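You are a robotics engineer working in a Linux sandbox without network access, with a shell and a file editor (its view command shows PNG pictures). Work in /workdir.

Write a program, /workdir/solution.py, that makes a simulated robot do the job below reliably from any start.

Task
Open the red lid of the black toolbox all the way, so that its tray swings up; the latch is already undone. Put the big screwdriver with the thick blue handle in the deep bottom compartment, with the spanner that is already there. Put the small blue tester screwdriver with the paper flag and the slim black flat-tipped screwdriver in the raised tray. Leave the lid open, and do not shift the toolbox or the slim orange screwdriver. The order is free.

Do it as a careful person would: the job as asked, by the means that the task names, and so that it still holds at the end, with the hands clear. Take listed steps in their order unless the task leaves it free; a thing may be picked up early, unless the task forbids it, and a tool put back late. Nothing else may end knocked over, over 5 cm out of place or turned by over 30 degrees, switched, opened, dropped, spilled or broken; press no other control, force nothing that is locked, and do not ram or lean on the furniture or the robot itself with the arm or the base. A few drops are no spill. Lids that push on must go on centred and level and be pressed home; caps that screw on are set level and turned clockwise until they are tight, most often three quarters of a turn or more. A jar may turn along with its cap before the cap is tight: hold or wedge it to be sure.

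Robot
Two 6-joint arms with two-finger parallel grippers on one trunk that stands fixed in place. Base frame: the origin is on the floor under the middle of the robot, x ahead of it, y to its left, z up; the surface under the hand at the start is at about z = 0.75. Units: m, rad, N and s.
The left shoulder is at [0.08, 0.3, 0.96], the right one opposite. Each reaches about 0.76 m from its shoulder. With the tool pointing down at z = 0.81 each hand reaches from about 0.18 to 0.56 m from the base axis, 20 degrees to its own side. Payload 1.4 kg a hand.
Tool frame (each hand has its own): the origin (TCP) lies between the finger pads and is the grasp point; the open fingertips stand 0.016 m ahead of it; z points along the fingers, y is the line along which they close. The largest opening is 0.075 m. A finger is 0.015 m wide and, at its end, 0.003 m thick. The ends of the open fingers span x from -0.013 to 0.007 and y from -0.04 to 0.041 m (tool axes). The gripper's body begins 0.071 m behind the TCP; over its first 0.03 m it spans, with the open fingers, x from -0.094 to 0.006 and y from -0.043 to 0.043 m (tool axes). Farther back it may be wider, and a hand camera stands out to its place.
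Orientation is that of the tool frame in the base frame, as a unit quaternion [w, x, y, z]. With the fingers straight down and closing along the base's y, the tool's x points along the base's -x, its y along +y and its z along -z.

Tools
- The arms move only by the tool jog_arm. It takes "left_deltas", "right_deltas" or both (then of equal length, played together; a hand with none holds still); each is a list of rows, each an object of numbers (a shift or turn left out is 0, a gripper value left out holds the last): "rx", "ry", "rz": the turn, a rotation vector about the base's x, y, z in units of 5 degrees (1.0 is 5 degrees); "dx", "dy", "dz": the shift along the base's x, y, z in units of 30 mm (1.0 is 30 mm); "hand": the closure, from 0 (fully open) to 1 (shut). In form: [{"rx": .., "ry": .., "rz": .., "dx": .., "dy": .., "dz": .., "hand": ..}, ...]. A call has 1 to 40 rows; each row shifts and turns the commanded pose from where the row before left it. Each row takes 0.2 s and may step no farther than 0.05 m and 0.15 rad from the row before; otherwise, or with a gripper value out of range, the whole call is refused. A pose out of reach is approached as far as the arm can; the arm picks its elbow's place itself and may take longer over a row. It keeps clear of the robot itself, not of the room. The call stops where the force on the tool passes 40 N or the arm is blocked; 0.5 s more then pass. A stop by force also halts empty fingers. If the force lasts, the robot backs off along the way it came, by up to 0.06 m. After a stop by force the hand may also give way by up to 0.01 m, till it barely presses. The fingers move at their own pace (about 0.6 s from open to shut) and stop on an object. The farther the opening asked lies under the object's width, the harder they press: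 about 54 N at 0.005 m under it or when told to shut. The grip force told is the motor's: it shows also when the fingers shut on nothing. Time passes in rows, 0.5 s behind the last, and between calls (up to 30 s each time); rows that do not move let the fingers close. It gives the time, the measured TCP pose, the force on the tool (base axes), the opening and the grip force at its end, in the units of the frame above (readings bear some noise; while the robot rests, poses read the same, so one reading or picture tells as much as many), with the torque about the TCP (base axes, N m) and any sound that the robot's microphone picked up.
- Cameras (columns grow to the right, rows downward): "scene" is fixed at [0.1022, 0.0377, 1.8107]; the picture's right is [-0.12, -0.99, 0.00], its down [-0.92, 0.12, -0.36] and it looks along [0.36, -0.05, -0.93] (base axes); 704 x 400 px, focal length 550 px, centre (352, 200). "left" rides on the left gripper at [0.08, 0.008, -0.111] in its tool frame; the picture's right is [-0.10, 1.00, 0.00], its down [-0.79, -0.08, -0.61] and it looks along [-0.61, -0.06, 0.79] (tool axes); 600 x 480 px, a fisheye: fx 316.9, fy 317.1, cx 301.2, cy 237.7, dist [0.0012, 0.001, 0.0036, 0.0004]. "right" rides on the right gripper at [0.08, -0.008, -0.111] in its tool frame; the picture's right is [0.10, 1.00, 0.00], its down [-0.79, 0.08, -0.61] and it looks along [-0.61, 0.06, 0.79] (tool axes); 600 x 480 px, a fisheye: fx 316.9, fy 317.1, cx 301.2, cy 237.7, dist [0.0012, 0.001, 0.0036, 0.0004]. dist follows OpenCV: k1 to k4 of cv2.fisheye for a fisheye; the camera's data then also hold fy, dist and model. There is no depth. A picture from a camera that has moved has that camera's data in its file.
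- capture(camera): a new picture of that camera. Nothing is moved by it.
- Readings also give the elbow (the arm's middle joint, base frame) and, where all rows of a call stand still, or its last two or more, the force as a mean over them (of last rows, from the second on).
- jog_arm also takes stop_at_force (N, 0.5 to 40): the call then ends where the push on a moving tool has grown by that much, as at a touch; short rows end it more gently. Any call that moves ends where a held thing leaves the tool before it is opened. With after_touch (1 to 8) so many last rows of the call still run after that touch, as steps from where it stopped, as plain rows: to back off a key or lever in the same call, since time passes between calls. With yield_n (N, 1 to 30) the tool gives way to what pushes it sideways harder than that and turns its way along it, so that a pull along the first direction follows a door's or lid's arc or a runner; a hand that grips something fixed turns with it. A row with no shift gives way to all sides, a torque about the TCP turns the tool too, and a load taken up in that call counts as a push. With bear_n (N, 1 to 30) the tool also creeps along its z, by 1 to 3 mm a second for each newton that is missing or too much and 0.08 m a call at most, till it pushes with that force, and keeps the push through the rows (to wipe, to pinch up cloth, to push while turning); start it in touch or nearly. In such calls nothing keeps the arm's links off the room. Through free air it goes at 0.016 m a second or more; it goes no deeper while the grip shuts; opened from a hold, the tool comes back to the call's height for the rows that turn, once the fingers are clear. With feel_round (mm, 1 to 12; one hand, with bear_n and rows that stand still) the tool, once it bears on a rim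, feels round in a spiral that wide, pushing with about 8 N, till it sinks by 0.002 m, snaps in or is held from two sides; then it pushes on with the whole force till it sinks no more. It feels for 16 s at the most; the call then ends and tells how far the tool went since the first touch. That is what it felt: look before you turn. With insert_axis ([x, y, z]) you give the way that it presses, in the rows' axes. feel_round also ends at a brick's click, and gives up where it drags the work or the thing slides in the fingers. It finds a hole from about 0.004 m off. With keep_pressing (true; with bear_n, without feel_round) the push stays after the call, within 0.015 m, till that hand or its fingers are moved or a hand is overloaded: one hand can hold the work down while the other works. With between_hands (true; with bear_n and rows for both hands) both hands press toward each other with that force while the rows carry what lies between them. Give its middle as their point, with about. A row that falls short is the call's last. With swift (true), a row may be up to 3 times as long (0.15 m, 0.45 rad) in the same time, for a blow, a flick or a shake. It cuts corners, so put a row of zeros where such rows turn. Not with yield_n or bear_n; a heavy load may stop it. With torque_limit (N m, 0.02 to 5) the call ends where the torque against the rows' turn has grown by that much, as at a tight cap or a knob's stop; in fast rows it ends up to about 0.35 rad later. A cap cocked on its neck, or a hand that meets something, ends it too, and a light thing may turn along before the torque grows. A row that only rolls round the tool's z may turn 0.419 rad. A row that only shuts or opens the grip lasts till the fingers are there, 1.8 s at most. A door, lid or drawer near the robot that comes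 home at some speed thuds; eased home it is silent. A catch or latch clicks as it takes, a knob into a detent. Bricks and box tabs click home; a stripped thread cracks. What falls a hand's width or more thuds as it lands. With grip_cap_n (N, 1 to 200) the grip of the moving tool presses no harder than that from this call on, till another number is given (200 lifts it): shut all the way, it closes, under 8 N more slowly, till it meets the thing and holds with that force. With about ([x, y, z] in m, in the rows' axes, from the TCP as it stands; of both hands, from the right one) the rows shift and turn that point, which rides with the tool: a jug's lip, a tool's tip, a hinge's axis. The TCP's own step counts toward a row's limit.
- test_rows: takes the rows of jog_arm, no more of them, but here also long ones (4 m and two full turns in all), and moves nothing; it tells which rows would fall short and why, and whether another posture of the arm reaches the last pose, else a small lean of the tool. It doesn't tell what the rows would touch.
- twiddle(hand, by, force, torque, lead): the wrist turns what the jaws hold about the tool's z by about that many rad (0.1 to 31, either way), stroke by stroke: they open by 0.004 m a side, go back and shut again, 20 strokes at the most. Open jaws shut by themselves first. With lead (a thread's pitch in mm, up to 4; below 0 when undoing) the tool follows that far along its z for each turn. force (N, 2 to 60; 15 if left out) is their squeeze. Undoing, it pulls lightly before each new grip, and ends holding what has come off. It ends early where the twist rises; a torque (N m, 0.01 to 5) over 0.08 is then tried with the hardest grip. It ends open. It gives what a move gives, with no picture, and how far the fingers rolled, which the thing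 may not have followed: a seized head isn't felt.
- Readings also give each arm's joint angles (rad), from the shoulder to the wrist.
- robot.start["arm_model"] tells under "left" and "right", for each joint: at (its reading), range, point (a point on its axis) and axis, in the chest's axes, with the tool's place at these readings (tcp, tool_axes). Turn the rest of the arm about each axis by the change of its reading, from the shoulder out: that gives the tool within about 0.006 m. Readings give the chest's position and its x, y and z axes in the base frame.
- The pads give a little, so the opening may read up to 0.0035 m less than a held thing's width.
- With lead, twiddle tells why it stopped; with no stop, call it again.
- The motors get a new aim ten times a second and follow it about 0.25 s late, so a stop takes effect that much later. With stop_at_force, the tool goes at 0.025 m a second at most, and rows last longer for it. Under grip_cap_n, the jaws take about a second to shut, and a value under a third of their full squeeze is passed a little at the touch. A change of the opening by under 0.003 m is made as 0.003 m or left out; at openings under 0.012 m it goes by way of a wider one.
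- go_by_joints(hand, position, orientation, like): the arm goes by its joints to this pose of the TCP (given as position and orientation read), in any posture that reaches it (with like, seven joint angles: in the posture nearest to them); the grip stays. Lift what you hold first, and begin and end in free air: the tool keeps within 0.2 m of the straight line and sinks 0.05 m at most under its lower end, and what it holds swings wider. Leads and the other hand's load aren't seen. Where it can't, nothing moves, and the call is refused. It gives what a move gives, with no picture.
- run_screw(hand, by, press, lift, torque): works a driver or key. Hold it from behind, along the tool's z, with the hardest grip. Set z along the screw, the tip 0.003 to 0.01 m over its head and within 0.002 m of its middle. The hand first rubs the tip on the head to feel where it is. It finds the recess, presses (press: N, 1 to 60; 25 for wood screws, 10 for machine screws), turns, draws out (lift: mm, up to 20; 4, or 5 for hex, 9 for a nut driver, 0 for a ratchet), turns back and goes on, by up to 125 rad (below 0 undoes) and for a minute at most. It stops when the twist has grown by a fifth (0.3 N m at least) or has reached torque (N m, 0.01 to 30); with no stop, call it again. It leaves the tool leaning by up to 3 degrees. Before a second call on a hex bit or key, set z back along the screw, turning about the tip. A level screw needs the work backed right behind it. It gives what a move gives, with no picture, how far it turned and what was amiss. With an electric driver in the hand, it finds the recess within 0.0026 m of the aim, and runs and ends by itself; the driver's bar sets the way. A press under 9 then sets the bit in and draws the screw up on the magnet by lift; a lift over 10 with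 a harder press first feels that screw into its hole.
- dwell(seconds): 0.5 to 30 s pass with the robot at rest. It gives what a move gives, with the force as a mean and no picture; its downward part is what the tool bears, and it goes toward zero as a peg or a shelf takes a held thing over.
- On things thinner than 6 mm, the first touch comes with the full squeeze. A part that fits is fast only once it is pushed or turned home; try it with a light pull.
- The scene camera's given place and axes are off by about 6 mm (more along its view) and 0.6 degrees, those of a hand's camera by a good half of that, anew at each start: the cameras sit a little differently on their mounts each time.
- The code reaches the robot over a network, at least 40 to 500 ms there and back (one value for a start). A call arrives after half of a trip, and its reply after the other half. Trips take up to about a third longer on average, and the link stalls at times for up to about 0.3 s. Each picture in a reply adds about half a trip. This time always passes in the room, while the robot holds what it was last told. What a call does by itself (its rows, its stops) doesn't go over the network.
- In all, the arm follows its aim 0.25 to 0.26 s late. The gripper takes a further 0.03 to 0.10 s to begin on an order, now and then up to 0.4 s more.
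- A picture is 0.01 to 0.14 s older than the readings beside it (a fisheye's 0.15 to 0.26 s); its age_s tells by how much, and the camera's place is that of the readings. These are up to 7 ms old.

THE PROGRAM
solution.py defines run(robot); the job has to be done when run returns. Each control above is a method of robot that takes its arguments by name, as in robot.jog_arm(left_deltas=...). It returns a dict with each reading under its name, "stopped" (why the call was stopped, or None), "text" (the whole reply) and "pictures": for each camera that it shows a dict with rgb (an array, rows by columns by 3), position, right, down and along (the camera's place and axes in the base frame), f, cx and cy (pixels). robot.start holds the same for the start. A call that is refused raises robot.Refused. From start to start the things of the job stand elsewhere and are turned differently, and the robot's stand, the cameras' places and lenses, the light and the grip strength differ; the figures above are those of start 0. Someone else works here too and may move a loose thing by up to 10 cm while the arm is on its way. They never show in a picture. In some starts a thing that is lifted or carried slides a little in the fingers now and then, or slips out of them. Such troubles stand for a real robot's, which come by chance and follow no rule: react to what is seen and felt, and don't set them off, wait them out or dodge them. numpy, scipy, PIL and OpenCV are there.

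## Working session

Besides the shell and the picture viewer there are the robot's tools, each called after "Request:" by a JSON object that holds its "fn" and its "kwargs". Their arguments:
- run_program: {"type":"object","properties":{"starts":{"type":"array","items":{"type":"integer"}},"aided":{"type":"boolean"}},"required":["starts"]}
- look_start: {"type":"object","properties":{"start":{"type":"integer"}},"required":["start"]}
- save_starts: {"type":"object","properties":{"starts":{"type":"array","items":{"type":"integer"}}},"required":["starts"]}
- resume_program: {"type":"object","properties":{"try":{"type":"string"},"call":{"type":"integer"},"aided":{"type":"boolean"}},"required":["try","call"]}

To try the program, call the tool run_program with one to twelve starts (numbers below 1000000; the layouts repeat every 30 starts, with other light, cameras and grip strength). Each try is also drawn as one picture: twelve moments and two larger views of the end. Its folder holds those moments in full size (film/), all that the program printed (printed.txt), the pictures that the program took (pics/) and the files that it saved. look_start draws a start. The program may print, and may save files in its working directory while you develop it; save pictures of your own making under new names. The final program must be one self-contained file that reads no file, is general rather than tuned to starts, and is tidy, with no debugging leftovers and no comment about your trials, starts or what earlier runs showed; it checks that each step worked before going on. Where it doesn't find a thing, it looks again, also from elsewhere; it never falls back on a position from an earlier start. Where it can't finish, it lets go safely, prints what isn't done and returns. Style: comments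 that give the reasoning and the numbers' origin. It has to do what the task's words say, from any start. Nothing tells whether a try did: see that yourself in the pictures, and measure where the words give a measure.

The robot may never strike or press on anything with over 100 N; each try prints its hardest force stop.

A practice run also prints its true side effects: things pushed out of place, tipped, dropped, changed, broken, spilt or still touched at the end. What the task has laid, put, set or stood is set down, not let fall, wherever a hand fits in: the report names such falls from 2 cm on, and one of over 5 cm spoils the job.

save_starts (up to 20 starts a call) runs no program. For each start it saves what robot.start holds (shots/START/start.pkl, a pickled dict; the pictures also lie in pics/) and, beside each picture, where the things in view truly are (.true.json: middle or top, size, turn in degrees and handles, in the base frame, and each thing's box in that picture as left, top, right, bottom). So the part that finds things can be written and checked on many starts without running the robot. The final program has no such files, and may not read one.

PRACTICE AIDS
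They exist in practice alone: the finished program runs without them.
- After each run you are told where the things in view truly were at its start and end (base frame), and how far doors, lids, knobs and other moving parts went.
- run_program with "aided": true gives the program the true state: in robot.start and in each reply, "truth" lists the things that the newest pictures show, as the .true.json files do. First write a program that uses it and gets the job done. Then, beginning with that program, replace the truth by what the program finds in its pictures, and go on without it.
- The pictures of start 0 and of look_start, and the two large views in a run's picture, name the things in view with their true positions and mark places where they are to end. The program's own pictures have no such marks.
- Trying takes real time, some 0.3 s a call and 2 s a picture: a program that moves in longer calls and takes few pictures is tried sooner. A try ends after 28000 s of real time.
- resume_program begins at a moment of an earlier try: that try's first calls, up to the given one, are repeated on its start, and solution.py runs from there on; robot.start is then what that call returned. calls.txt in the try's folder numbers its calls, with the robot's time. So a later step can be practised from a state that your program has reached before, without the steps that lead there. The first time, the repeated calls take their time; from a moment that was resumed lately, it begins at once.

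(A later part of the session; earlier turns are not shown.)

```bash
cd /workdir; cat src/b_vision.py
```

```text
# ------------------------------------------------------------------------------------------------------------ vision

class View:
    """A picture with its lens. eye and axes (rows: right, down, along) say where it was taken from."""

    def __init__(self, picture, arm):
        self.lens, self.arm, self.fits, self.ground = picture, arm, False, 'table'
        self.reading = arm and arm.reading()
        self.given = np.array(picture['position']), np.array([picture[k] for k in ('right', 'down', 'along')])
        self.eye, self.axes = self.given
        rgb = cv2.GaussianBlur(picture['rgb'].astype(np.float32), (0, 0), 0.8)
        other = rgb[..., 1:].max(-1)
        self.redness = rgb[..., 0] - 1.25 * other                   # linear, so that an edge lies at its half height
        self.chroma = (rgb[..., 0] - other) / (rgb[..., 0] + 6)     # lid over 0.45, table under 0.3, in sun or shade
        self.grey = rgb.mean(-1)
        self.log = np.log(rgb + 6)                                  # a shadow shifts all three alike; 6 damps the grain
        self.free = np.zeros(self.grey.shape, np.uint8)             # where neither the robot nor the frame is
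        self.free[4:-4, 4:-4] = 1
        if 'dist' in picture:
            rows, columns = np.indices(self.free.shape)
            self.free[np.hypot(columns - picture['cx'], rows - picture['cy']) > 1.05 * picture['f']] = 0

    def project(self, points):
        c, lens = (points - self.eye) @ self.axes.T, self.lens
        off = np.hypot(c[..., 0], c[..., 1]) + 1e-12
        if 'dist' in lens:
            angle = np.arctan2(off, c[..., 2])
            scale = angle * np.polyval([*lens['dist'][::-1], 1], angle ** 2) / off
        else:
            scale = 1 / np.maximum(c[..., 2], 1e-3)
        return vec(lens['cx'] + lens['f'] * scale * c[..., 0], lens['cy'] + lens.get('fy', lens['f']) * scale * c[..., 1])

    @staticmethod
    def sample(image, pixels, order=1):
        at = np.moveaxis(pixels[..., ::-1], -1, 0)
        if image.ndim == 2:
            return map_coordinates(image, at, order=order, mode='nearest')
        return np.stack([map_coordinates(image[..., k], at, order=order, mode='nearest') for k in range(image.shape[2])], -1)

    def shows(self, pixels):
        return self.sample(self.free, pixels, 0) > 0

    def silhouette(self, corners, pad):
        """A mask of the convex hull of these points, with pad pixels round it."""
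        steps = np.linspace(0, 1, 5)[:, None, None, None]
        pixels = self.project(corners[:, None] + steps * (corners - corners[:, None])).reshape(-1, 2)
        hull = cv2.convexHull(np.clip(pixels, -3000, 3000).astype(np.int32))
        return cv2.polylines(cv2.fillConvexPoly(0 * self.free, hull, 1), [hull], True, 1, 2 * pad + 1)

    def hide(self, corners, pad):
        self.free = self.free & (1 - self.silhouette(corners, pad))

    def through(self, corners, pad):
        """The part of the view that is seen through the hull of these points."""
        part = copy(self)
        part.free = self.free & self.silhouette(corners, pad)
        return part

    def since(self, earlier):
        """What has changed since an earlier view from the same place."""
        change = copy(self)
        change.log, change.free, change.ground = self.log - earlier.log, self.free & earlier.free, 'change'
        return change

    def hide_off_table(self, points):
        """Hides what has another hue than most of these points, by over 0.14, unless it is narrower than 40 mm."""
        hue, pixels = cv2.blur(self.log[..., ::2] - self.log[..., 1:2], (5, 5)), self.project(points)
        if self.shows(pixels).any():
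            table = (norm(hue - np.median(self.sample(hue, pixels)[self.shows(pixels)], 0)) < 0.14) | (self.free == 0)
            table = cv2.morphologyEx(table.astype(np.uint8), cv2.MORPH_OPEN, np.ones((5, 5), np.uint8))
            size = int(0.04 * self.lens['f'] / (self.eye[2] - TABLE)) | 1
            round_brush = cv2.getStructuringElement(cv2.MORPH_ELLIPSE, (size, size))
            self.free = self.free & cv2.morphologyEx(table, cv2.MORPH_CLOSE, round_brush)

    def hide_tool(self, tool):
        ends = tool.middle + tool.along[[0, -1], None] * tool.axis()
        self.hide(ends, int(0.6 * tool.thickness * self.lens['f'] / norm(tool.middle - self.eye)) + 1)

    def normals(self, points, tangents, outward):
        """Pixels of points on an outline, and its outward normals there."""
        pixels = self.project(points)
        t = unit(self.project(points + 1e-4 * tangents) - pixels)
        n = vec(t[:, 1], -t[:, 0])
        return pixels, n * np.sign((n * (self.project(points + 1e-4 * outward) - pixels)).sum(-1))[:, None]

    def span(self, points, slack):
        """By how many pixels these points may be off, if the camera is off by slack and by 1 degree for each 5 mm."""
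        return self.lens['f'] * slack * (3.5 + 1 / norm(points - self.eye))

    def seek(self, pixels, normals, reach, red):
        """The clearest edge within reach along each normal: from red to not red, or from dark to lighter."""
        if not len(pixels):
            return pixels, np.zeros(0, bool)
        reach, half = np.clip(reach, 4, 60), 6
        steps = np.arange(-reach.max() - 3, reach.max() + 3.5, 0.5)
        across = np.array([-1.5, 0, 1.5])[:, None, None, None] * vec(normals[:, 1], -normals[:, 0])[:, None]
        lines = pixels[:, None] + steps[:, None] * normals[:, None] + across
        chroma = self.sample(self.chroma, lines).mean(0)
        level = self.sample(self.redness if red else -self.grey, lines).mean(0)
        before, after = level[:, half - 3:-half - 3], level[:, half + 3:3 - half]
        if red:
            clear = (before - after) / 4 * (chroma[:, :-2 * half] > 0.38) * (level[:, 2 * half:] < 0.4 * level[:, :-2 * half])
        else:
            clear = np.log((6 - after) / (6 - before)) / 0.17
        clear *= (chroma[:, 2 * half:] < 0.42) * (abs(steps[half:-half]) <= reach[:, None])
        best, rows = clear.argmax(1), np.arange(len(pixels))
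        # The area under the step places the edge to a fraction of a pixel, however blurred it is.
        step = level[rows[:, None], best[:, None] + np.arange(2 * half + 1)]
        high, low = step[:, :2].mean(1)[:, None], step[:, -2:].mean(1)[:, None]
        area = np.clip((step - low) / np.maximum(high - low, 1e-3), 0, 1).sum(1)
        hits = pixels + (steps[best + half] + (area - half - 0.5) / 2)[:, None] * normals
        return hits, (clear[rows, best] > 1) & (abs(steps[best + half]) < reach - 0.5) & self.shows(hits)


def fit_edges(view, place, edges, guess, covariance, slack):
    """Fits parameters, known beforehand as guess and covariance, so that a model's outline meets the picture's edges.

    place(x) puts the view in the model's frame. edges(slack) gives model points, the pixels found for them, the normals
    there and how many were looked for. Returns x, its covariance, and the number and share of the points that fit.
    """
    x, prior = guess.copy(), np.linalg.inv(covariance)
    for slack in np.geomspace(slack, 0.0008, 7):
        place(x)
        points, hits, normals, sought = edges(slack)
        if len(points) < 10:
            return guess, covariance, 0, 0.0
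        noise = np.hypot(0.7, 0.0005 * view.lens['f'] / norm(points - view.eye))    # the model is good to half a mm
        scale, misses = np.maximum(noise, view.span(points, slack) / 5), []
        for nudge in np.vstack([0 * x, 1e-6 * np.eye(len(x))]):
            place(x + nudge)
            misses.append(((view.project(points) - hits) * normals).sum(-1))
        miss, slope, step = misses[0], (np.array(misses[1:]) - misses[0]).T / 1e-6, 0 * x
        for widen in (3, 2, 1.5, 1, 1, 1):
            # Cauchy weights; neighbouring points share the model's faults, so each counts as three times as noisy.
            weight = 1 / (1 + ((miss + slope @ step) / (scale * widen)) ** 2) / (3 * scale) ** 2
            known = slope.T @ (weight[:, None] * slope) + prior
            step = np.linalg.solve(known, -slope.T @ (weight * miss) - prior @ (x - guess))
        x = x + step
    good = int((abs(miss + slope @ step) < 2 * noise).sum())
    return x, np.linalg.inv(known), good, good / sought


class Solid:
    """A convex part of the toolbox, stacked from rounded rectangles: (half length in x, in y, corner radius, z) in mm."""

    def __init__(self, red, rings, x=0.0, swing=0.0):
        arc = np.arange(4)[:, None] * np.pi / 2 + np.linspace(0, np.pi / 2, 5)
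        sx, sy = np.array([[1], [-1], [-1], [1]]), np.array([[1], [1], [-1], [-1]])
        corners = np.vstack([vec(x + sx * (a - r) + r * np.cos(arc), sy * (b - r) + r * np.sin(arc), z).reshape(-1, 3)
                             for a, b, r, z in rings]) * MM
        corners = HINGE + (corners - HINGE) @ turn(1, swing).T
        hull = ConvexHull(corners)
        edges = [(f, g, *np.delete(hull.simplices[f], k)) for f, others in enumerate(hull.neighbors)
                 for k, g in enumerate(others) if g > f]
        self.red, self.planes, self.corners = red, hull.equations, corners
        self.faces, self.ends = np.array(edges)[:, :2], corners[np.array(edges)[:, 2:]]

    def outline(self, eye, spacing):
        """Points on its outline as seen from eye, spacing radians apart, with their tangents and outward directions."""
        facing = (self.planes[:, :3] @ eye + self.planes[:, 3] > 0)[self.faces]
        a, b = np.moveaxis(self.ends[facing[:, 0] != facing[:, 1]], 1, 0)
        reached = np.r_[0, np.cumsum(norm(unit(a - eye) - unit(b - eye)))]
        at = np.interp(np.arange(spacing / 2, reached[-1], spacing), reached, np.arange(len(reached)))
        a, b = a[at.astype(int)], b[at.astype(int)]
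        outward = unit(np.cross(b - a, a - eye))
        return a + (at % 1)[:, None] * (b - a), unit(b - a), outward * np.sign(outward @ (eye - self.corners.mean(0)))[:, None]

    def covers(self, eye, points):
        """Whether the rays from eye through these points meet it."""
        height, climb = self.planes[:, :3] @ eye + self.planes[:, 3], (points - eye) @ self.planes[:, :3].T
        meets = -height / np.where(abs(climb) < 1e-12, 1e-12, climb)
        return np.where(climb < 0, meets, 0).max(-1) < np.where(climb >= 0, meets, np.inf).min(-1)


def box_solids(is_open):
    """The parts whose outlines show, those that cover others first."""
    lid = Solid(True, [(69.8, 137.9, 13.8, 95), (64.6, 132.7, 10.4, 119.6), (62.6, 130.7, 12.7, 123.9),
                       (56.5, 124.6, 13.3, 132.5)], swing=LID_OPEN * is_open)
    rim = Solid(False, [(69.2, 138.5, 15.1, 85.3), (69.2, 138.5, 15.1, 95)])
    body = Solid(False, [(61.9, 127.2, 15.4, 2.7), (67.3, 135, 15.9, 85.3)])
    tray = Solid(False, [(31, 124, 6, 112), (40, 128.4, 6, 133)], x=85)
    return [tray, rim, body, lid] if is_open else [lid, rim, body]


def paint(solids, eye, points):
    """What the rays through these points should show: 0 background, 1 the red lid, 2 black plastic."""
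    seen = np.zeros(points.shape[:-1], int)
    for solid in solids[::-1]:
        seen[solid.covers(eye, points)] = 1 if solid.red else 2
    return seen


def box_edges(view, solids, slack):
    """The edges that the box should show and those found for them. The view is placed in the box frame."""
    found, sought, pixel = [], 0, 1 / view.lens['f']
    for solid in solids:
        points, tangents, outward = solid.outline(view.eye, (5 if 'dist' in view.lens else 3) * pixel)
        offsets = np.array([-5, -2, 2, 5])[:, None, None] * pixel * norm(points - view.eye)[:, None] * outward
        far_in, inside, outside, far_out = paint(solids, view.eye, points + offsets)
        pixels, normals = view.normals(points, tangents, outward)
        plain = (inside == (1 if solid.red else 2)) & (inside != outside) & (far_out != inside) & view.shows(pixels)
        plain &= (far_out == outside) & (far_in == inside)
        normals[outside == 1] *= -1
        for red in (True, False):
            # Shadows make dark edges too, so a far search trusts only the red ones.
            chosen = plain & (((inside == 1) | (outside == 1)) == red) & (red or slack < 0.01)
            hits, ok = view.seek(pixels[chosen], normals[chosen], view.span(points[chosen], slack), red)
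            found.append((points[chosen][ok], hits[ok], normals[chosen][ok]))
            sought += chosen.sum()
    return (*(np.vstack(part) for part in zip(*found)), sought)


def find_box(view, solids):
    """Roughly the box's x, y and heading in a picture from above, or None: by the red patch as long as the lid."""
    cell = 0.004
    grid = vec(np.arange(0.26, 1.0, cell)[None], np.arange(-0.65, 0.65, cell)[:, None], TABLE + 0.13)
    pixels = view.project(grid)
    red = ((view.sample(view.chroma, pixels) > 0.42) & view.shows(pixels)).astype(np.uint8)
    red = cv2.morphologyEx(red, cv2.MORPH_CLOSE, np.ones((5, 5), np.uint8))
    red = cv2.morphologyEx(red, cv2.MORPH_OPEN, np.ones((5, 5), np.uint8))
    patches = [contour for contour in cv2.findContours(red, cv2.RETR_EXTERNAL, cv2.CHAIN_APPROX_NONE)[0]
               if abs(max(cv2.minAreaRect(contour)[1]) * cell - 0.285) < 0.05]
    if not patches:
        return None
    patch = max(patches, key=cv2.contourArea)
    _, size, angle = cv2.minAreaRect(patch)
    heading = ((angle + 90 * (size[0] > size[1]) + 90) % 180 - 90) * DEG       # the latch is on the robot's side
    centre = grid[cv2.drawContours(0 * red, [patch], 0, 1, -1) > 0].mean(0)
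    near = centre + vec(np.arange(-0.3, 0.3, 0.006)[:, None], np.arange(-0.25, 0.25, 0.006), 0).reshape(-1, 3)
    box, R = np.r_[centre[:2], TABLE], turn(2, heading)
    for _ in range(3):                          # shift the model until its red part lies where the patch does
        box += centre - near[paint(solids, (view.eye - box) @ R, (near - box) @ R) == 1].mean(0)
    return np.r_[box[:2], heading]


# The hand cameras sit up to some millimetres off their given places, which is too much for the 8 mm catch. The outline
# of the open fingers tells where they are. These are that outline's lines for the right hand, in mm in the tool frame,
# each with its outward direction; the left hand is the mirror image.
FINGER_LINES = [([(7, -39.3, 14.5), (7, -43, -10), (7, -57.2, -46)], (0, -1, 0)),
                ([(7, 39.3, 14.5), (7, 43.1, -10), (7, 58.9, -50)], (0, 1, 0)),
                ([(-6.2, -37.5, 15), (-20.3, -37.5, -3), (-41.4, -37.5, -40)], (0, 1, 0)),
                ([(-4, 37.5, 15), (-19.4, 37.5, -3), (-43.8, 37.5, -40)], (0, -1, 0)),
                ([(7, -24, -65.2), (7, -5, -65.2)], (0, 0, 1)), ([(7, 2, -75.3), (7, 18, -75.3)], (0, 0, 1))]


def given_mount(side):
    """A hand camera's place and axes in the tool frame, as the data sheet has them."""
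    return (np.array([0.0804, 0.0079 * side, -0.111]),
            np.array([[-0.0982 * side, 0.9952, 0], [-0.7871, -0.0778 * side, -0.612], [-0.609, -0.06 * side, 0.7909]]))


def find_mount(view, side):
    """The camera's true mount, from a picture of the open fingers, and how many outline points bear it out."""
    rows = []
    for line, outward in FINGER_LINES:
        for a, b in zip(np.array(line), np.array(line[1:])):
            count = int(norm(b - a) / 2)
            rows += [(MM * (a + (b - a) * (k + 0.5) / count), unit(b - a), outward) for k in range(count)]
    points, tangents, outward = np.moveaxis(np.array(rows) * [1, -side, 1], 1, 0)
    eye, axes = given_mount(side)

    def place(x):
        view.eye, view.axes = eye + x[:3], axes @ spin(x[3:]).T

    def edges(slack):
        pixels, normals = view.normals(points, tangents, outward)
        hits, ok = view.seek(pixels, normals, view.span(points, slack), False)
        return points[ok], hits[ok], normals[ok], len(points)

    x, _, good, _ = fit_edges(view, place, edges, np.zeros(6), np.diag(np.repeat([0.005, 0.008], 3) ** 2), 0.005)
    place(x)
    return good, (view.eye, view.axes)


SEEN = 0.45                                     # the likeness from which a screwdriver counts as seen


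def tint(view, colour, thing, background):
    """How strongly the step in log colour from the background to a thing speaks for that colour; about 1 if it is."""
    if view.ground == 'change':
        return (norm(thing) - norm(background) - 0.05) / 0.2
    step = thing - background
    bluer, darker = step[..., 2] - step[..., 0], -step.mean(-1)
    if colour == 'blue':                        # the step is larger from the brown table than from the grey box
        return (bluer - 0.15) / 0.6 if view.ground == 'table' else (bluer - 0.1) / 0.2
    if colour == 'orange':
        return -bluer / 0.5
    if colour == 'black':
        return darker / 0.5 - over(bluer - 0.45) / 0.2 - over(-bluer - 0.15) / 0.2
    return abs(darker) / 0.2                    # steel is lighter or darker, as the light falls


def likeness(view, tool, middles, axes):
    """How well the picture shows this screwdriver at each of these places; up to 1.

    Every 8 mm along it, its colour must stand out from both sides, which no shadow's edge or larger thing does.
    Beyond either end it must not.
    """
    past = np.array([0.009, 0.015])
    along = np.r_[tool.along, tool.along[0] - past, tool.along[-1] + past]
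    radius, wanted = (np.r_[values, values[[1, 1, -1, -1]]] for values in (tool.radius, tool.colour))
    points = middles[:, None] + along[:, None] * axes[:, None]
    rays = points - view.eye
    pad = np.maximum(0.003, 1.8 * norm(rays) / view.lens['f'])
    lanes = np.stack(np.broadcast_arrays(-radius - pad, radius + pad, -0.6 * radius, 0.6 * radius))
    pixels = view.project(points + lanes[..., None] * unit(np.cross(axes[:, None], rays)))
    colours, shown = view.sample(view.log, pixels), view.shows(pixels).all(0)
    marks = np.zeros(shown.shape)
    for colour in set(wanted):
        part = colours[:, :, wanted == colour]
        marks[:, wanted == colour] = np.tanh(over(tint(view, colour, part[2:], part[:2])).min(0))
    marks[:, -4:] *= -1
    marks = np.where(shown, marks, np.r_[np.full(len(along) - 4, 0.35), np.zeros(4)])   # hidden parts say little
    weight = np.where(wanted == 'metal', 0.5, 1.0)
    return marks @ weight / weight[:-4].sum()


def spot(view, tool, bay, centre, reach):
    """The best match (likeness, middle, heading) with the handle within reach of centre, on that bay's floor."""
    cell = 0.003
    span = np.arange(-reach, reach, cell)
    grid = vec(centre[0] + span[:, None], centre[1] + span, TABLE + bay.floor * MM + tool.thickness / 2)
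    pixels = view.project(grid)
    flat = view.sample(view.log, pixels)
    stands_out = tint(view, tool.colour[3], flat, cv2.medianBlur((over(flat) * 45).astype(np.uint8), 23) / 45)
    stands_out = cv2.GaussianBlur(stands_out, (0, 0), tool.thickness / cell / 4) * view.shows(pixels)
    ridge = (stands_out > 0.35) & (stands_out > 0.85 * cv2.dilate(stands_out, np.ones((3, 3), np.uint8)))
    ridge &= np.indices(ridge.shape).sum(0) % 2 == 0
    if not ridge.any():
        return 0.0, None, None
    seeds = grid[ridge][np.argsort(-stands_out[ridge])[:500]]
    rows = np.array([[*seed, heading] for seed in seeds for heading in np.arange(0, 360, 10) * DEG])

    def rate(handles):
        axes = turn(2, handles[:, 3])[..., 0]
        middles = handles[:, :3] - tool.grip * axes
        return likeness(view, tool, middles, axes), middles

    random = np.random.default_rng(0)
    for keep, scatter in ((60, 1.0), (30, 0.7), (12, 0.4), (6, 0.2), (3, 0.1)):
        best = rows[np.argsort(-rate(rows)[0])[:keep]]
        rows = np.vstack([best, np.repeat(best, 1200 // keep, 0)])
        rows[keep:] += scatter * random.normal(size=rows[keep:].shape) * [0.003, 0.003, 0, 3 * DEG]
    scores, middles = rate(rows)
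    return scores.max(), middles[scores.argmax()], rows[scores.argmax(), 3]
```

```bash
cd /workdir; cat src/c_robot.py
```

```text
# --------------------------------------------------------------------------------------------------------- the robot

# The joints' errors: a part that stays, and a part that changes with posture and load. Together they give the
# "some millimetres and 2 to 6 degrees" of the data sheet.
FIXED_ERROR = np.array([15, 15, 20, 30, 30, 30]) * 1e-3
LOOSE_ERROR = np.array([3, 6, 8, 8, 7, 7]) * 1e-3
FRICTION = np.array([3, 29, 5, 4, 5, 4]) * 1e-3         # by how much each joint trails; the shoulder per metre of reach


class Arm:
    """One arm. Its postures are true joint angles: the readings plus the errors that World has estimated."""

    def __init__(self, world, name, slot):
        self.world, self.name, self.side = world, name, SIDES[name]
        self.fixed, self.loose = slice(slot, slot + 6), slice(slot + 6, slot + 12)
        self.mount, self.mount_support = given_mount(self.side), 0
        self.aim = self.read_pose()
        self.tool = self.hold = None                    # what it holds, and how
        self.knows_box = False

    def read(self, key):
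        return np.array(self.world.reply[f'{self.name}_{key}'])

    def read_pose(self):
        return self.read('position'), Rotation.from_quat(np.roll(self.read('orientation'), -1)).as_matrix()

    def reading(self):
        return inverse(self.side, *self.read_pose())

    def error(self, x=None):
        x = self.world.x if x is None else x
        return x[self.fixed] + x[self.loose]

    def posture(self):
        return self.reading() + self.error()

    def pose(self):
        return forward(self.side, self.posture())[:2]

    def joints(self, p, R):
        return inverse(self.side, p, R)

    def opening(self):
        return float(self.read('gripper_width'))

    def holds(self):
        """Whether the opening fits the handle. The pads give by up to 3.5 mm, and the handle is waisted."""
        return 0.65 * self.tool.thickness < self.opening() < self.tool.thickness + 0.004

    def balls(self):
        hand = hand_balls(self.opening())
        return hand if self.tool is None else np.vstack([hand, self.tool.balls(*self.hold)])

    def cover(self, q, balls):
        """Centres and radii, in this posture, of these balls on the hand and of four more on the forearm and wrist."""
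        p, R, links = forward(self.side, q)
        hand = p[..., None, :] + balls[..., :3] @ np.swapaxes(R, -1, -2)
        forearm = links[..., :1, :] + np.array([[0.5], [0.75]]) * (links[..., 1:2, :] - links[..., :1, :])
        return (np.concatenate([hand, forearm, links[..., 1:, :]], -2),
                np.concatenate([balls[..., 3], np.full(balls.shape[:-2] + (4,), LINK_RADIUS)], -1))

    def strain(self, q):
        """Cost of a posture: joints near their limits, the camera near the forearm, the hand near the robot."""
        q = q - self.error()
        room = spare(q)
        p, R, links = forward(self.side, q)
        camera, forearm = p + R @ CAMERA - links[..., 0, :], links[..., 1, :] - links[..., 0, :]
        apart = norm(camera - np.clip((camera * forearm).sum(-1) / FOREARM ** 2, 0, 1)[..., None] * forearm)
        outside = from_robot(p[..., None, :] + OUTER_BALLS[:, :3] @ np.swapaxes(R, -1, -2)) - OUTER_BALLS[:, 3]
        return (((over(0.2 - room) / 0.1) ** 2 + (over(0.08 - room) / 0.015) ** 2).sum(-1)
                + (over(0.095 - apart) / 0.005) ** 2 + (over(0.08 - outside.min(-1)) / 0.004) ** 2)

    def calibrate(self, reply):
        support, mount = find_mount(View(reply['pictures'][self.name], self), self.side)
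        if support > self.mount_support:
            self.mount_support, self.mount = support, mount

    def send(self, rows):
        before = self.reading()
        self.world.reply = reply = self.world.robot.jog_arm(**{f'{self.name}_deltas': rows})
        self.world.forget(self, norm(self.reading() - before))
        if reply['stopped']:
            self.aim = self.read_pose()
            raise Setback(f'the {self.name} arm stopped: {reply["stopped"]}')

    def follow(self, postures, free=True):
        """Goes through these postures, a row each. Unless it is free, it may be meeting something on the way."""
        expected, rows, readings = self.reading(), [], np.array(postures) - self.error()
        if spare(readings).min() < 0:
            raise Setback(f'the {self.name} arm cannot reach that far')
        for q in readings:
            # A joint that is to move is aimed ahead by what friction makes it trail. The shoulder's grows with its load.
            friction = FRICTION * [1, UPPER_ARM * np.sin(q[1]) + FOREARM * np.sin(q[1] + q[2]) + 0.05, 1, 1, 1, 1]
            aimed = q + friction * np.clip((q - expected) / 0.002, -1, 1)
            expected = np.clip(expected, aimed - friction, aimed + friction)
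            p, R, _ = forward(self.side, aimed)
            step = np.r_[(p - self.aim[0]) / 0.03, rotvec(R @ self.aim[1].T) / (5 * DEG)]
            parts = int(max(norm(step[:3]), norm(step[3:])) / 1.6) + 1          # a row may have 1.67 and 1.72 units
            rows += parts * [dict(zip(('dx', 'dy', 'dz', 'rx', 'ry', 'rz'), (step / parts).tolist()))]
            self.aim = p, R
        rows.append({'dz': 0.0})                        # time to come to rest, so that a picture shows this pose
        for first in range(0, len(rows), 40):
            self.send(rows[first:first + 40])
        (p, R), (P, Q, _) = self.read_pose(), forward(self.side, expected)
        shift, twist = p - P, rotvec(R @ Q.T)
        if norm(shift) > 0.025 or norm(twist) > 3 * DEG:
            self.aim = p, R                             # the robot goes on from as far as it got
            raise Setback(f'the {self.name} arm did not get where it was sent')
        if free:                                        # part of what is left is sag, and will be there next time too
            self.aim = self.aim[0] + 0.3 * shift, spin(0.3 * twist) @ self.aim[1]

    def slide(self, p, R, pace=0.01, free=True):
        """Goes in a straight line, at pace metres a row."""
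        p0, R0 = self.pose()
        twist = rotvec(R @ R0.T)
        share = np.linspace(0, 1, int(max(norm(p - p0), 0.2 * norm(twist)) / pace) + 2)[1:, None]
        self.follow(self.joints(p0 + share * (p - p0), spin(share * twist) @ R0), free)

    def settle(self, p, R, tolerance=0.0015):
        """Goes there, and corrects what friction leaves. Returns how far off it still is."""
        for _ in range(5):
            if norm(self.pose()[0] - p) < tolerance and norm(rotvec(R @ self.pose()[1].T)) < 1.5 * DEG:
                break
            self.slide(p, R)
        return norm(self.pose()[0] - p)

    def set_opening(self, opening):
        self.send([{'hand': float(np.clip(1 - opening / FULL_OPENING, 0, 1))}])


class World:
    """What is known of the toolbox, the screwdrivers and the robot's own errors.

    x holds the box's x, y and heading, the scene camera's shift and turn, and each arm's joint errors. It is the state
    of a Kalman filter whose measurements are the box's edges in the pictures.
    """

    def __init__(self, robot):
        self.robot, self.reply = robot, robot.start
        self.x = np.zeros(33)
        self.covariance = np.diag(np.r_[0.03, 0.03, 0.1, 0.006, 0.006, 0.01, [0.6 * DEG] * 3,
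                                        FIXED_ERROR, LOOSE_ERROR, FIXED_ERROR, LOOSE_ERROR] ** 2)
        self.arms = [Arm(self, 'left', 9), Arm(self, 'right', 21)]
        self.tools = screwdrivers()
        self.is_found = self.is_open = False
        self.overview = None                            # the bare table, as the scene camera last saw it
        self.fields = {state: DistanceField(state) for state in (False, True)}
        self.solids = {state: box_solids(state) for state in (False, True)}

    def from_box(self, points):
        return np.r_[self.x[:2], TABLE] + points @ turn(2, self.x[2]).T

    def to_box(self, points):
        return (points - np.r_[self.x[:2], TABLE]) @ turn(2, self.x[2])

    def adopt(self, x, covariance):
        """Takes over a refined estimate. The screwdrivers were seen together with the box, so they go along with it."""
        places = [(tool, self.to_box(tool.middle), tool.heading - self.x[2]) for tool in self.tools if tool.bay]
        self.x, self.covariance = x, covariance
        for tool, middle, heading in places:
            tool.middle, tool.heading = self.from_box(middle), heading + x[2]

    def forget(self, arm, distance):
        """The loose errors that were learnt in one posture fade as the arm leaves it; over 0.7 rad to a third."""
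        kept = np.ones(33)
        kept[arm.loose] = np.exp(-distance / 0.7)
        self.x = self.x * kept
        self.covariance = self.covariance * np.outer(kept, kept)
        self.covariance[arm.loose, arm.loose] += np.diag((1 - kept[arm.loose] ** 2) * LOOSE_ERROR ** 2)

    def doubt_box(self, distance):
        """The box may have moved by about this much."""
        self.covariance[:3, :3] += np.diag([1, 1, 16]) * distance ** 2

    def gaps(self, arm, q, balls, ignore=None, grounded=None):
        """The room round each of these balls on the hand, and round the arm.

        If the hand is grounded in a bay, its fingers are meant to touch the floor there, which then does not count.
        """
        points, radii = arm.cover(q, balls)
        local = self.to_box(points)
        if grounded:
            local[..., :FINGER_BALLS, 2] = np.maximum(local[..., :FINGER_BALLS, 2], grounded.clutter * MM + 0.018)
        room = np.minimum(local[..., 2], self.fields[self.is_open](local))
        for tool in self.tools:
            if tool.bay and tool is not ignore:
                # To brush against one that is already in the box does no harm.
                room = np.minimum(room, tool.distance(points) + 0.006 * (tool.bay != TABLETOP))
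        return room - radii

    def place(self, view, x, in_box=False):
        """Puts the view where the estimate x has its camera, in the base frame or in the box's."""
        if view.arm is None:
            view.eye, view.axes = view.given[0] + x[3:6], view.given[1] @ spin(x[6:9]).T
        else:
            p, R, _ = forward(view.arm.side, view.reading + view.arm.error(x))
            view.eye, view.axes = p + R @ view.arm.mount[0], view.arm.mount[1] @ R.T
        if in_box:
            view.eye, view.axes = (view.eye - np.r_[x[:2], TABLE]) @ turn(2, x[2]), view.axes @ turn(2, x[2])

    def capture(self, arm=None):
        """A new picture from that arm's camera, or from the scene camera, with the robot masked out."""
        name = arm.name if arm else 'scene'
        view = View(self.robot.capture(camera=name)['pictures'][name], arm)
        self.place(view, self.x)
        for other in self.arms:
            p, R, links = forward(other.side, other.posture())
            if other is arm:
                for part in hand_parts(arm.opening()):
                    view.hide(p + part @ R.T, 4)
            elif arm is None:
                pad = int(0.06 * view.lens['f'] / norm(view.eye - links[0]))
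                for part in ([shoulder(other.side), links[0]], links[:2], [*links[1:], p, p + R @ CAMERA]):
                    view.hide(np.array(part), pad)
        return view

    def fit_box(self, view, guess, is_open):
        slack = 0.025 if view.arm and not view.arm.knows_box else 0.008
        fit = fit_edges(view, lambda x: self.place(view, x, True),
                        lambda slack: box_edges(view, self.solids[is_open], slack), guess, self.covariance, slack)
        self.place(view, self.x)
        return fit

    def look(self, arm):
        """A picture from the hand. If it shows the box as expected, the estimate is refined by it."""
        view = self.capture(arm)
        x, covariance, good, share = self.fit_box(view, self.x, self.is_open)
        view.fits = good >= 100 and share > 0.5         # a glimpse of one side may be a shadow's edge
        if view.fits:
            self.adopt(x, covariance)
            arm.knows_box = True
            self.place(view, x)
        return view

    def sight(self, view, tool):
        """Finds a screwdriver in a close view, and tells whether it still lies where it was seen from above.

        Its place beside the box is known to 3 mm from there, so it is a landmark too, where little of the box shows.
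        """
        score, middle, heading = spot(view, tool, TABLETOP, tool.handle(), 0.04)
        if score < SEEN or np.cos(heading - tool.heading) < np.cos(12 * DEG):
            return False
        ray = view.axes @ (middle + tool.grip * turn(2, heading)[:, 0] - view.eye)
        known, own_axes = self.to_box(tool.handle()), turn(2, heading - self.x[2])[:, :2]

        def miss(x):                                    # along the handle and across it
            self.place(view, x, True)
            way = ray @ view.axes
            return (view.eye + way * (known[2] - view.eye[2]) / way[2] - known) @ own_axes

        off = miss(self.x)
        slope = np.array([miss(self.x + nudge) - off for nudge in 1e-6 * np.eye(len(self.x))]).T / 1e-6
        weight = np.linalg.inv(slope @ self.covariance @ slope.T + np.diag([0.005, 0.003]) ** 2)
        if off @ weight @ off > 5 ** 2:
            return False
        gain = self.covariance @ slope.T @ weight
        self.adopt(self.x - gain @ off, self.covariance - gain @ slope @ self.covariance)
        tool.heading = heading
        tool.middle = self.from_box(known + own_axes @ (miss(self.x) * [0.5, 1])) - tool.grip * tool.axis()
        return True

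    def recognise_box(self, view):
        """Seeks the box afresh in a view from above, both shut and open. The wrong model finds few edges."""
        self.doubt_box(0.02)
        fits = [(*self.fit_box(view, np.r_[box, self.x[3:]], is_open), is_open) for is_open in (False, True)
                for box in (find_box(view, self.solids[is_open]), self.x[:3] if self.is_found else None) if box is not None]
        fits = [fit for fit in fits if fit[2] >= 80 and fit[3] > 0.4]
        if fits:
            x, covariance, _, _, self.is_open = max(fits, key=lambda fit: fit[2])
            self.adopt(x, covariance)
            self.place(view, x)
            self.is_found = True
        return bool(fits)

    def hide_box(self, view):
        for solid in self.solids[self.is_open]:
            view.hide(self.from_box(solid.corners), 3)
        view.hide(self.from_box(np.array(list(product(*np.reshape(LATCH, (3, 2))))) * MM), 3)
```

```bash
cd /workdir; cat src/d_plan.py
```

```text
# ---------------------------------------------------------------------------------------------------------- planning
# Costs are scaled so that 1 is a mild drawback; from TOO_COSTLY on, something would touch or be out of reach.

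STAND_OFF = 0.04        # a grasp is approached straight along the fingers from this far
LET_GO = 0.008          # the fingers open by this much to let go
TRAVEL_GAP = 0.04       # kept from everything on the way; covers the errors of an arm that has not yet seen the box
TOO_COSTLY = 40
GRASP_RANGE = np.array([[-35 * DEG, -30 * DEG, -0.015], [42 * DEG, 30 * DEG, 0.008]])


def crowding(gaps, wanted):
    """Cost of passing closer than wanted: 1 for 4 mm too close, and steep under 3 mm from touching."""
    return (over(wanted - gaps).max(-1) / 0.004) ** 2 + (over(np.minimum(wanted, 0.003) - gaps).max(-1) / 0.001) ** 2


def spread(tool):
    """The opening for a grasp: 10 mm to spare on either side."""
    return tool.thickness + 0.02


def grasp_pose(tool, flip, x, lying=None):
    """The pose at which the shut fingers hold the handle, their lowest corner on what it lies on.

    x: the hand's pitch and lean, and its shift along the handle. lying: (middle, heading), if not the present ones.
    """
    middle, heading = lying or (tool.middle, tool.heading)
    pitch, lean, shift = np.moveaxis(x, -1, 0)
    R = attitude(heading + flip * np.pi, pitch, lean)
    inward = attitude(heading + flip * np.pi, 0.0, lean)[..., 2]
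    tip = TIP_CORNERS[0] + np.clip(0.5 - pitch, 0, 1)[..., None] * (TIP_CORNERS[1] - TIP_CORNERS[0])
    radius = tool.thickness / 2
    depth = (radius - (radius + 0.002) * abs(np.sin(lean))) / np.cos(lean)
    depth -= 0.006 * np.sin(abs(pitch)) * over(1 - 2 * abs(pitch))      # the corner is this much lower than tip
    taken = middle + (tool.grip + shift)[..., None] * turn(2, heading)[..., 0]
    return taken + depth[..., None] * inward - apply(R, tip), R


def in_hand(tool, p, R):
    """The screwdriver's middle and axis in the tool frame, once the fingers have centred it."""
    back = np.swapaxes(R, -1, -2)
    taken, axis = apply(back, tool.handle() - p), unit(back @ tool.axis() * [1, 0, 1])
    return taken * [1, 0, 1] - tool.grip * axis, axis


def grasp_style(tool, x):
    """Leaning lifts one fingertip off the table, which a slim handle bears badly."""
    return ((x / [0.6, 0.12 + 6 * tool.thickness, 0.01]) ** 2).sum(-1)


def grasp_cost(world, arm, tool, flip, x, lying=None):
    p, R = grasp_pose(tool, flip, x, lying)
    cost, bay = grasp_style(tool, x), TABLETOP if lying else tool.bay
    for back in (0, STAND_OFF):
        q = arm.joints(p - back * R[..., 2], R)
        cost = cost + arm.strain(q) + crowding(world.gaps(arm, q, hand_balls(spread(tool)), tool, bay), 0.016)
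    return cost


def laid(world, tool, bay, flip, x):
    """The screwdriver's middle and heading once it lies at x."""
    return (world.from_box(vec(x[..., 0], x[..., 1], bay.floor * MM + tool.thickness / 2)),
            world.x[2] + (0.5 + flip) * np.pi + x[..., 3])


def lay_pose(world, tool, hold, bay, flip, x):
    """x: the screwdriver's middle (x, y) in the box frame, its gap to the floor, its skew and dip, the hand's lean."""
    middle, heading = laid(world, tool, bay, flip, x)
    own_y = vec(0, np.sign(-hold[1][..., 0]), 0)
    own = np.stack(np.broadcast_arrays(hold[1], own_y, np.cross(hold[1], own_y)), -2)
    R = turn(2, heading) @ turn(1, x[..., 4]) @ turn(0, x[..., 5]) @ own
    return middle + x[..., 2:3] * UP - apply(R, hold[0]), R


def lay_range(bay):
    return np.array([*bay.middles, (3, 40), (-bay.skew, bay.skew), (-17, 17), (-70, 70)]).T * np.repeat([MM, DEG], 3)


def lay_cost(world, arm, tool, hold, bay, flip, x):
    p, R = lay_pose(world, tool, hold, bay, flip, x)
    load, hand = tool.balls(*hold), hand_balls(tool.thickness + LET_GO)
    balls = np.concatenate([np.broadcast_to(hand, load.shape[:-2] + hand.shape), load], -2)
    cost = ((x[:, [2, 4, 5]] / [0.007, 0.1, 0.6]) ** 2).sum(-1)
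    if bay == TABLETOP:                         # 15 pixels inside the bare table, where it will be seen again
        pixels = world.overview.project(p[:, None] + load[..., :3] @ np.swapaxes(R, -1, -2))
        cost += (over(15 - View.sample(world.overview.inland, pixels)).max(-1) / 2) ** 2
    else:
        cost += (x[:, 3] / 0.5) ** 2 + ((x[:, 1] - np.mean(bay.middles[1]) * MM) / 0.04) ** 2
    for back in (0, 0.025):
        q = arm.joints(p - back * R[..., 2], R)
        cost += arm.strain(q) + crowding(world.gaps(arm, q, balls, tool), 0.011)
    return cost


@dataclass
class Carry:
    """A plan to take a screwdriver and lay it down. The flips turn the hand and the laid tool end for end."""
    cost: float
    arm: Arm
    grasp_flip: int
    grasp: np.ndarray
    bay: Bay
    lay_flip: int
    lay: np.ndarray


def plan_stowing(world, arm, tool, grasp_flip, lay_flip, reach_it=True):
    """The best grasp and place together, since the grasp decides how the hand will stand in the box."""
    def cost(x):
        hold = in_hand(tool, *grasp_pose(tool, grasp_flip, x[:, :3]))
        taking = grasp_cost(world, arm, tool, grasp_flip, x[:, :3]) if reach_it else grasp_style(tool, x[:, :3])
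        return taking + lay_cost(world, arm, tool, hold, tool.goal, lay_flip, x[:, 3:])

    total, x = search(cost, *np.hstack([GRASP_RANGE, lay_range(tool.goal)]), samples=600)
    return Carry(total, arm, grasp_flip, x[:3], tool.goal, lay_flip, x[3:])


def plan_relay(world, tool):
    """A move to a place on the table from which the best grasp for the box can be had, by either hand."""
    last = min((plan_stowing(world, arm, tool, a, b, False) for arm in world.arms for a in (0, 1) for b in (0, 1)),
               key=lambda plan: plan.cost)
    plans = []
    for arm, flip in product(world.arms, (0, 1)):
        taking, grasp = search(lambda x: grasp_cost(world, arm, tool, flip, x), *GRASP_RANGE)
        if taking < TOO_COSTLY:
            hold = in_hand(tool, *grasp_pose(tool, flip, grasp))
            passing, lay = search(lambda x: lay_cost(world, arm, tool, hold, TABLETOP, 0, x) + grasp_cost(
                world, last.arm, tool, last.grasp_flip, last.grasp, laid(world, tool, TABLETOP, 0, x)),
                *lay_range(TABLETOP), samples=1500)
            plans.append(Carry(taking + passing + last.cost, arm, flip, grasp, TABLETOP, 0, lay))
    return plans


def plan_carry(world, tool, may_relay):
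    plans = [plan_stowing(world, arm, tool, a, b) for arm in world.arms for a in (0, 1) for b in (0, 1)]
    if may_relay and min(plan.cost for plan in plans) > 12:
        plans += plan_relay(world, tool)
    best = min(plans, key=lambda plan: plan.cost)
    if best.cost > TOO_COSTLY:
        raise Setback(f'no way was found to carry {tool.name}')
    return best


def plan_laying(world, arm):
    """Where the hand can leave what it holds: in its place if that can be had, or else on the table."""
    for bay in (arm.tool.goal, TABLETOP):
        for flip in (0, 1):
            total, x = search(lambda x: lay_cost(world, arm, arm.tool, arm.hold, bay, flip, x), *lay_range(bay))
            if total < TOO_COSTLY / 2:
                return Carry(total, arm, None, None, bay, flip, x)
    raise Setback(f'no place was found to lay {arm.tool.name}')


def view_posture(world, arm, target, distance, elevation, bearing=None):
    """A posture from which the hand's camera has target in the free half of its picture, about as asked."""
    def postures(x):
        sight = turn(2, x[:, 0]) @ turn(1, x[:, 1] - np.pi / 2) @ DOWN @ turn(2, x[:, 3])
        R = sight @ turn(1, 15 * DEG)                   # the fingers hide what lies over 30 degrees off their axis
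        return arm.joints(target - x[:, 2:3] * sight[..., 2] - R @ arm.mount[0], R)

    def cost(x):
        q = postures(x)
        wishes = ((x - [bearing or 0, elevation, distance, 0]) / [2 if bearing is None else 0.4, 0.15, 0.04, 1]) ** 2
        return wishes.sum(-1) + arm.strain(q) + crowding(world.gaps(arm, q, arm.balls()), TRAVEL_GAP + 0.015)

    total, x = search(cost, [-2, 20 * DEG, 0.2, -1.5], [2, 100 * DEG, 0.6, 1.5])
    return total, postures(x[None])[0]


# The lid's catch is 8 mm deep, and under it there are 9 mm of room above the hanging latch. The hand is held level
# with its jaws open one above the other, and the lower fingertip goes into that room. It does not slide on the lid
# until that is half open, so it has to follow the catch's own arc, or it would drag the box along. After that it
# pushes on the lid's inside; at about 85 degrees the lid tips over and settles wide open.
HOOK_WAIT, HOOK_NEAR, HOOK_IN = np.array([[-125, 0, 100], [-90, 0, 91], [-71, 0, 91]]) * MM
HOOK_ARC = HINGE + (LID_RADIUS + MM) * turn(1, np.array([2, 6, 12, 20, 30, 40, 50]) * DEG) @ [-1, 0, 0]
HOOK_PUSH = np.array([[10, 0, 207], [60, 0, 207], [125, 0, 197]]) * MM


def hook_pose(world, x, points):
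    """The poses that put the lower fingertip's leading corner at these points.

    x: the hand's heading at the catch and over the tray, its pitch and its roll.
    """
    first, last, pitch, roll = np.moveaxis(x, -1, 0)[..., None]
    R = attitude(first + (last - first) * np.clip(points[:, 0] / 0.1, 0, 1), pitch) @ turn(2, roll)
    corner = np.where(R[..., 0, :1] > 0, *TIP_CORNERS) - vec(0, np.sign(R[..., 2, 1]) * FULL_OPENING / 2, 0)
    return world.from_box(points - apply(R, corner)), turn(2, world.x[2]) @ R


def plan_hook(world):
    def cost(arm, x):
        p, R = hook_pose(world, x, np.array([HOOK_WAIT, HOOK_IN, HOOK_ARC[-1], HOOK_PUSH[-1]]))
        # The lid is 35 mm deep, so the hand's body has to stay farther than that behind the pushing fingertip.
        body = world.to_box(p[:, -1:] + apply(R[:, -1:], BODY_BALLS[:, :3]))[..., 0] + BODY_BALLS[:, 3]
        style = ((x[:, :3] - [0, 0, 87 * DEG]) / [0.25, 0.4, 0.1]) ** 2
        return style.sum(-1) + arm.strain(arm.joints(p, R)).sum(-1) + crowding(HOOK_PUSH[-1, 0] - body, 0.05)

    plans = [(*search(lambda x: cost(arm, x), [-0.55, -0.55, 80 * DEG, roll], [0.55, 0.55, 90 * DEG, roll], 100, 1), arm)
             for arm in world.arms for roll in (-np.pi / 2, np.pi / 2)]
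    total, x, arm = min(plans, key=lambda plan: plan[0])
    if total > TOO_COSTLY:
        raise Setback('the lid is out of reach')
    return arm, x


def plan_route(world, arm, goal):
    """Postures, a row apart, from the present one to goal, and the room that is left at each."""
    ends, balls = np.array([arm.posture(), goal]), arm.balls()
    end_gaps, end_points = world.gaps(arm, ends, balls), arm.cover(ends, balls)[0]
    knots = np.r_[0, 0, 0, np.linspace(0, 1, 4), 1, 1, 1]

    def bends(count):
        """Shares of the way, closer near the ends where it is tight, and the weights of four bends at each."""
        shares = (1 - np.cos(np.linspace(0, np.pi, count))) / 2
        weights = BSpline.design_matrix(shares, knots, 3).toarray()[:, 1:-1]
        return lambda x: ends[0] + shares[:, None] * (ends[1] - ends[0]) + weights @ x.reshape(*x.shape[:-1], 4, 6)

    def faults(q):
        # The room that is asked for round each ball grows, as it moves away, from what it has at either end.
        away = norm(arm.cover(q, balls)[0][..., None, :, :] - end_points)
        wanted = np.minimum((end_gaps - 0.002 + 0.3 * away).min(-2), TRAVEL_GAP)
        gaps = world.gaps(arm, q, balls)
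        return gaps, wanted, over(arm.strain(q) - arm.strain(ends).max())

    def cost(x):
        gaps, wanted, strain = faults(coarse(x))
        short = (over(wanted - gaps).max(-1) / 0.007) ** 2 + (over(np.minimum(wanted, 0.013) - gaps).max(-1) / 0.0006) ** 2
        return (short + strain).mean(-1) + (x ** 2).sum(-1)

    coarse, fine, best = bends(24), bends(200), None
    for raised, folded in ((0, 0), (0.3, 0), (0.6, 0.3), (0.3, 0.7)):      # first guesses: shoulder back, elbow in
        x = np.tile([0, -raised - folded / 2, folded, raised / 2 - folded / 2, 0, 0], 4)
        total, x = lowest(cost, np.full(24, -1.5), np.full(24, 1.5), [x], 60)
        gaps, wanted, _ = faults(fine(x))
        if (gaps > np.minimum(wanted, 0.013) - 0.004).all() and (best is None or total < best[0]):
            best = total, fine(x), gaps.min(-1)
        if best and best[0] < 3:
            break
    if best is None:
        raise Setback(f'no free way was found for the {arm.name} arm')
    _, q, room = best
    p, R, _ = forward(arm.side, q)
    steps = np.maximum(norm(np.diff(p, axis=0)), 0.3 * norm(rotvec(R[1:] @ np.swapaxes(R[:-1], 1, 2))))
    rows = np.r_[0, np.cumsum(steps / np.clip(0.7 * room[1:], 0.007, 0.03))]            # slow where it is tight
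    chosen = np.searchsorted(rows, np.linspace(0, rows[-1], int(rows[-1]) + 2)[1:]).clip(0, len(q) - 1)
    return q[chosen], room[chosen]
```

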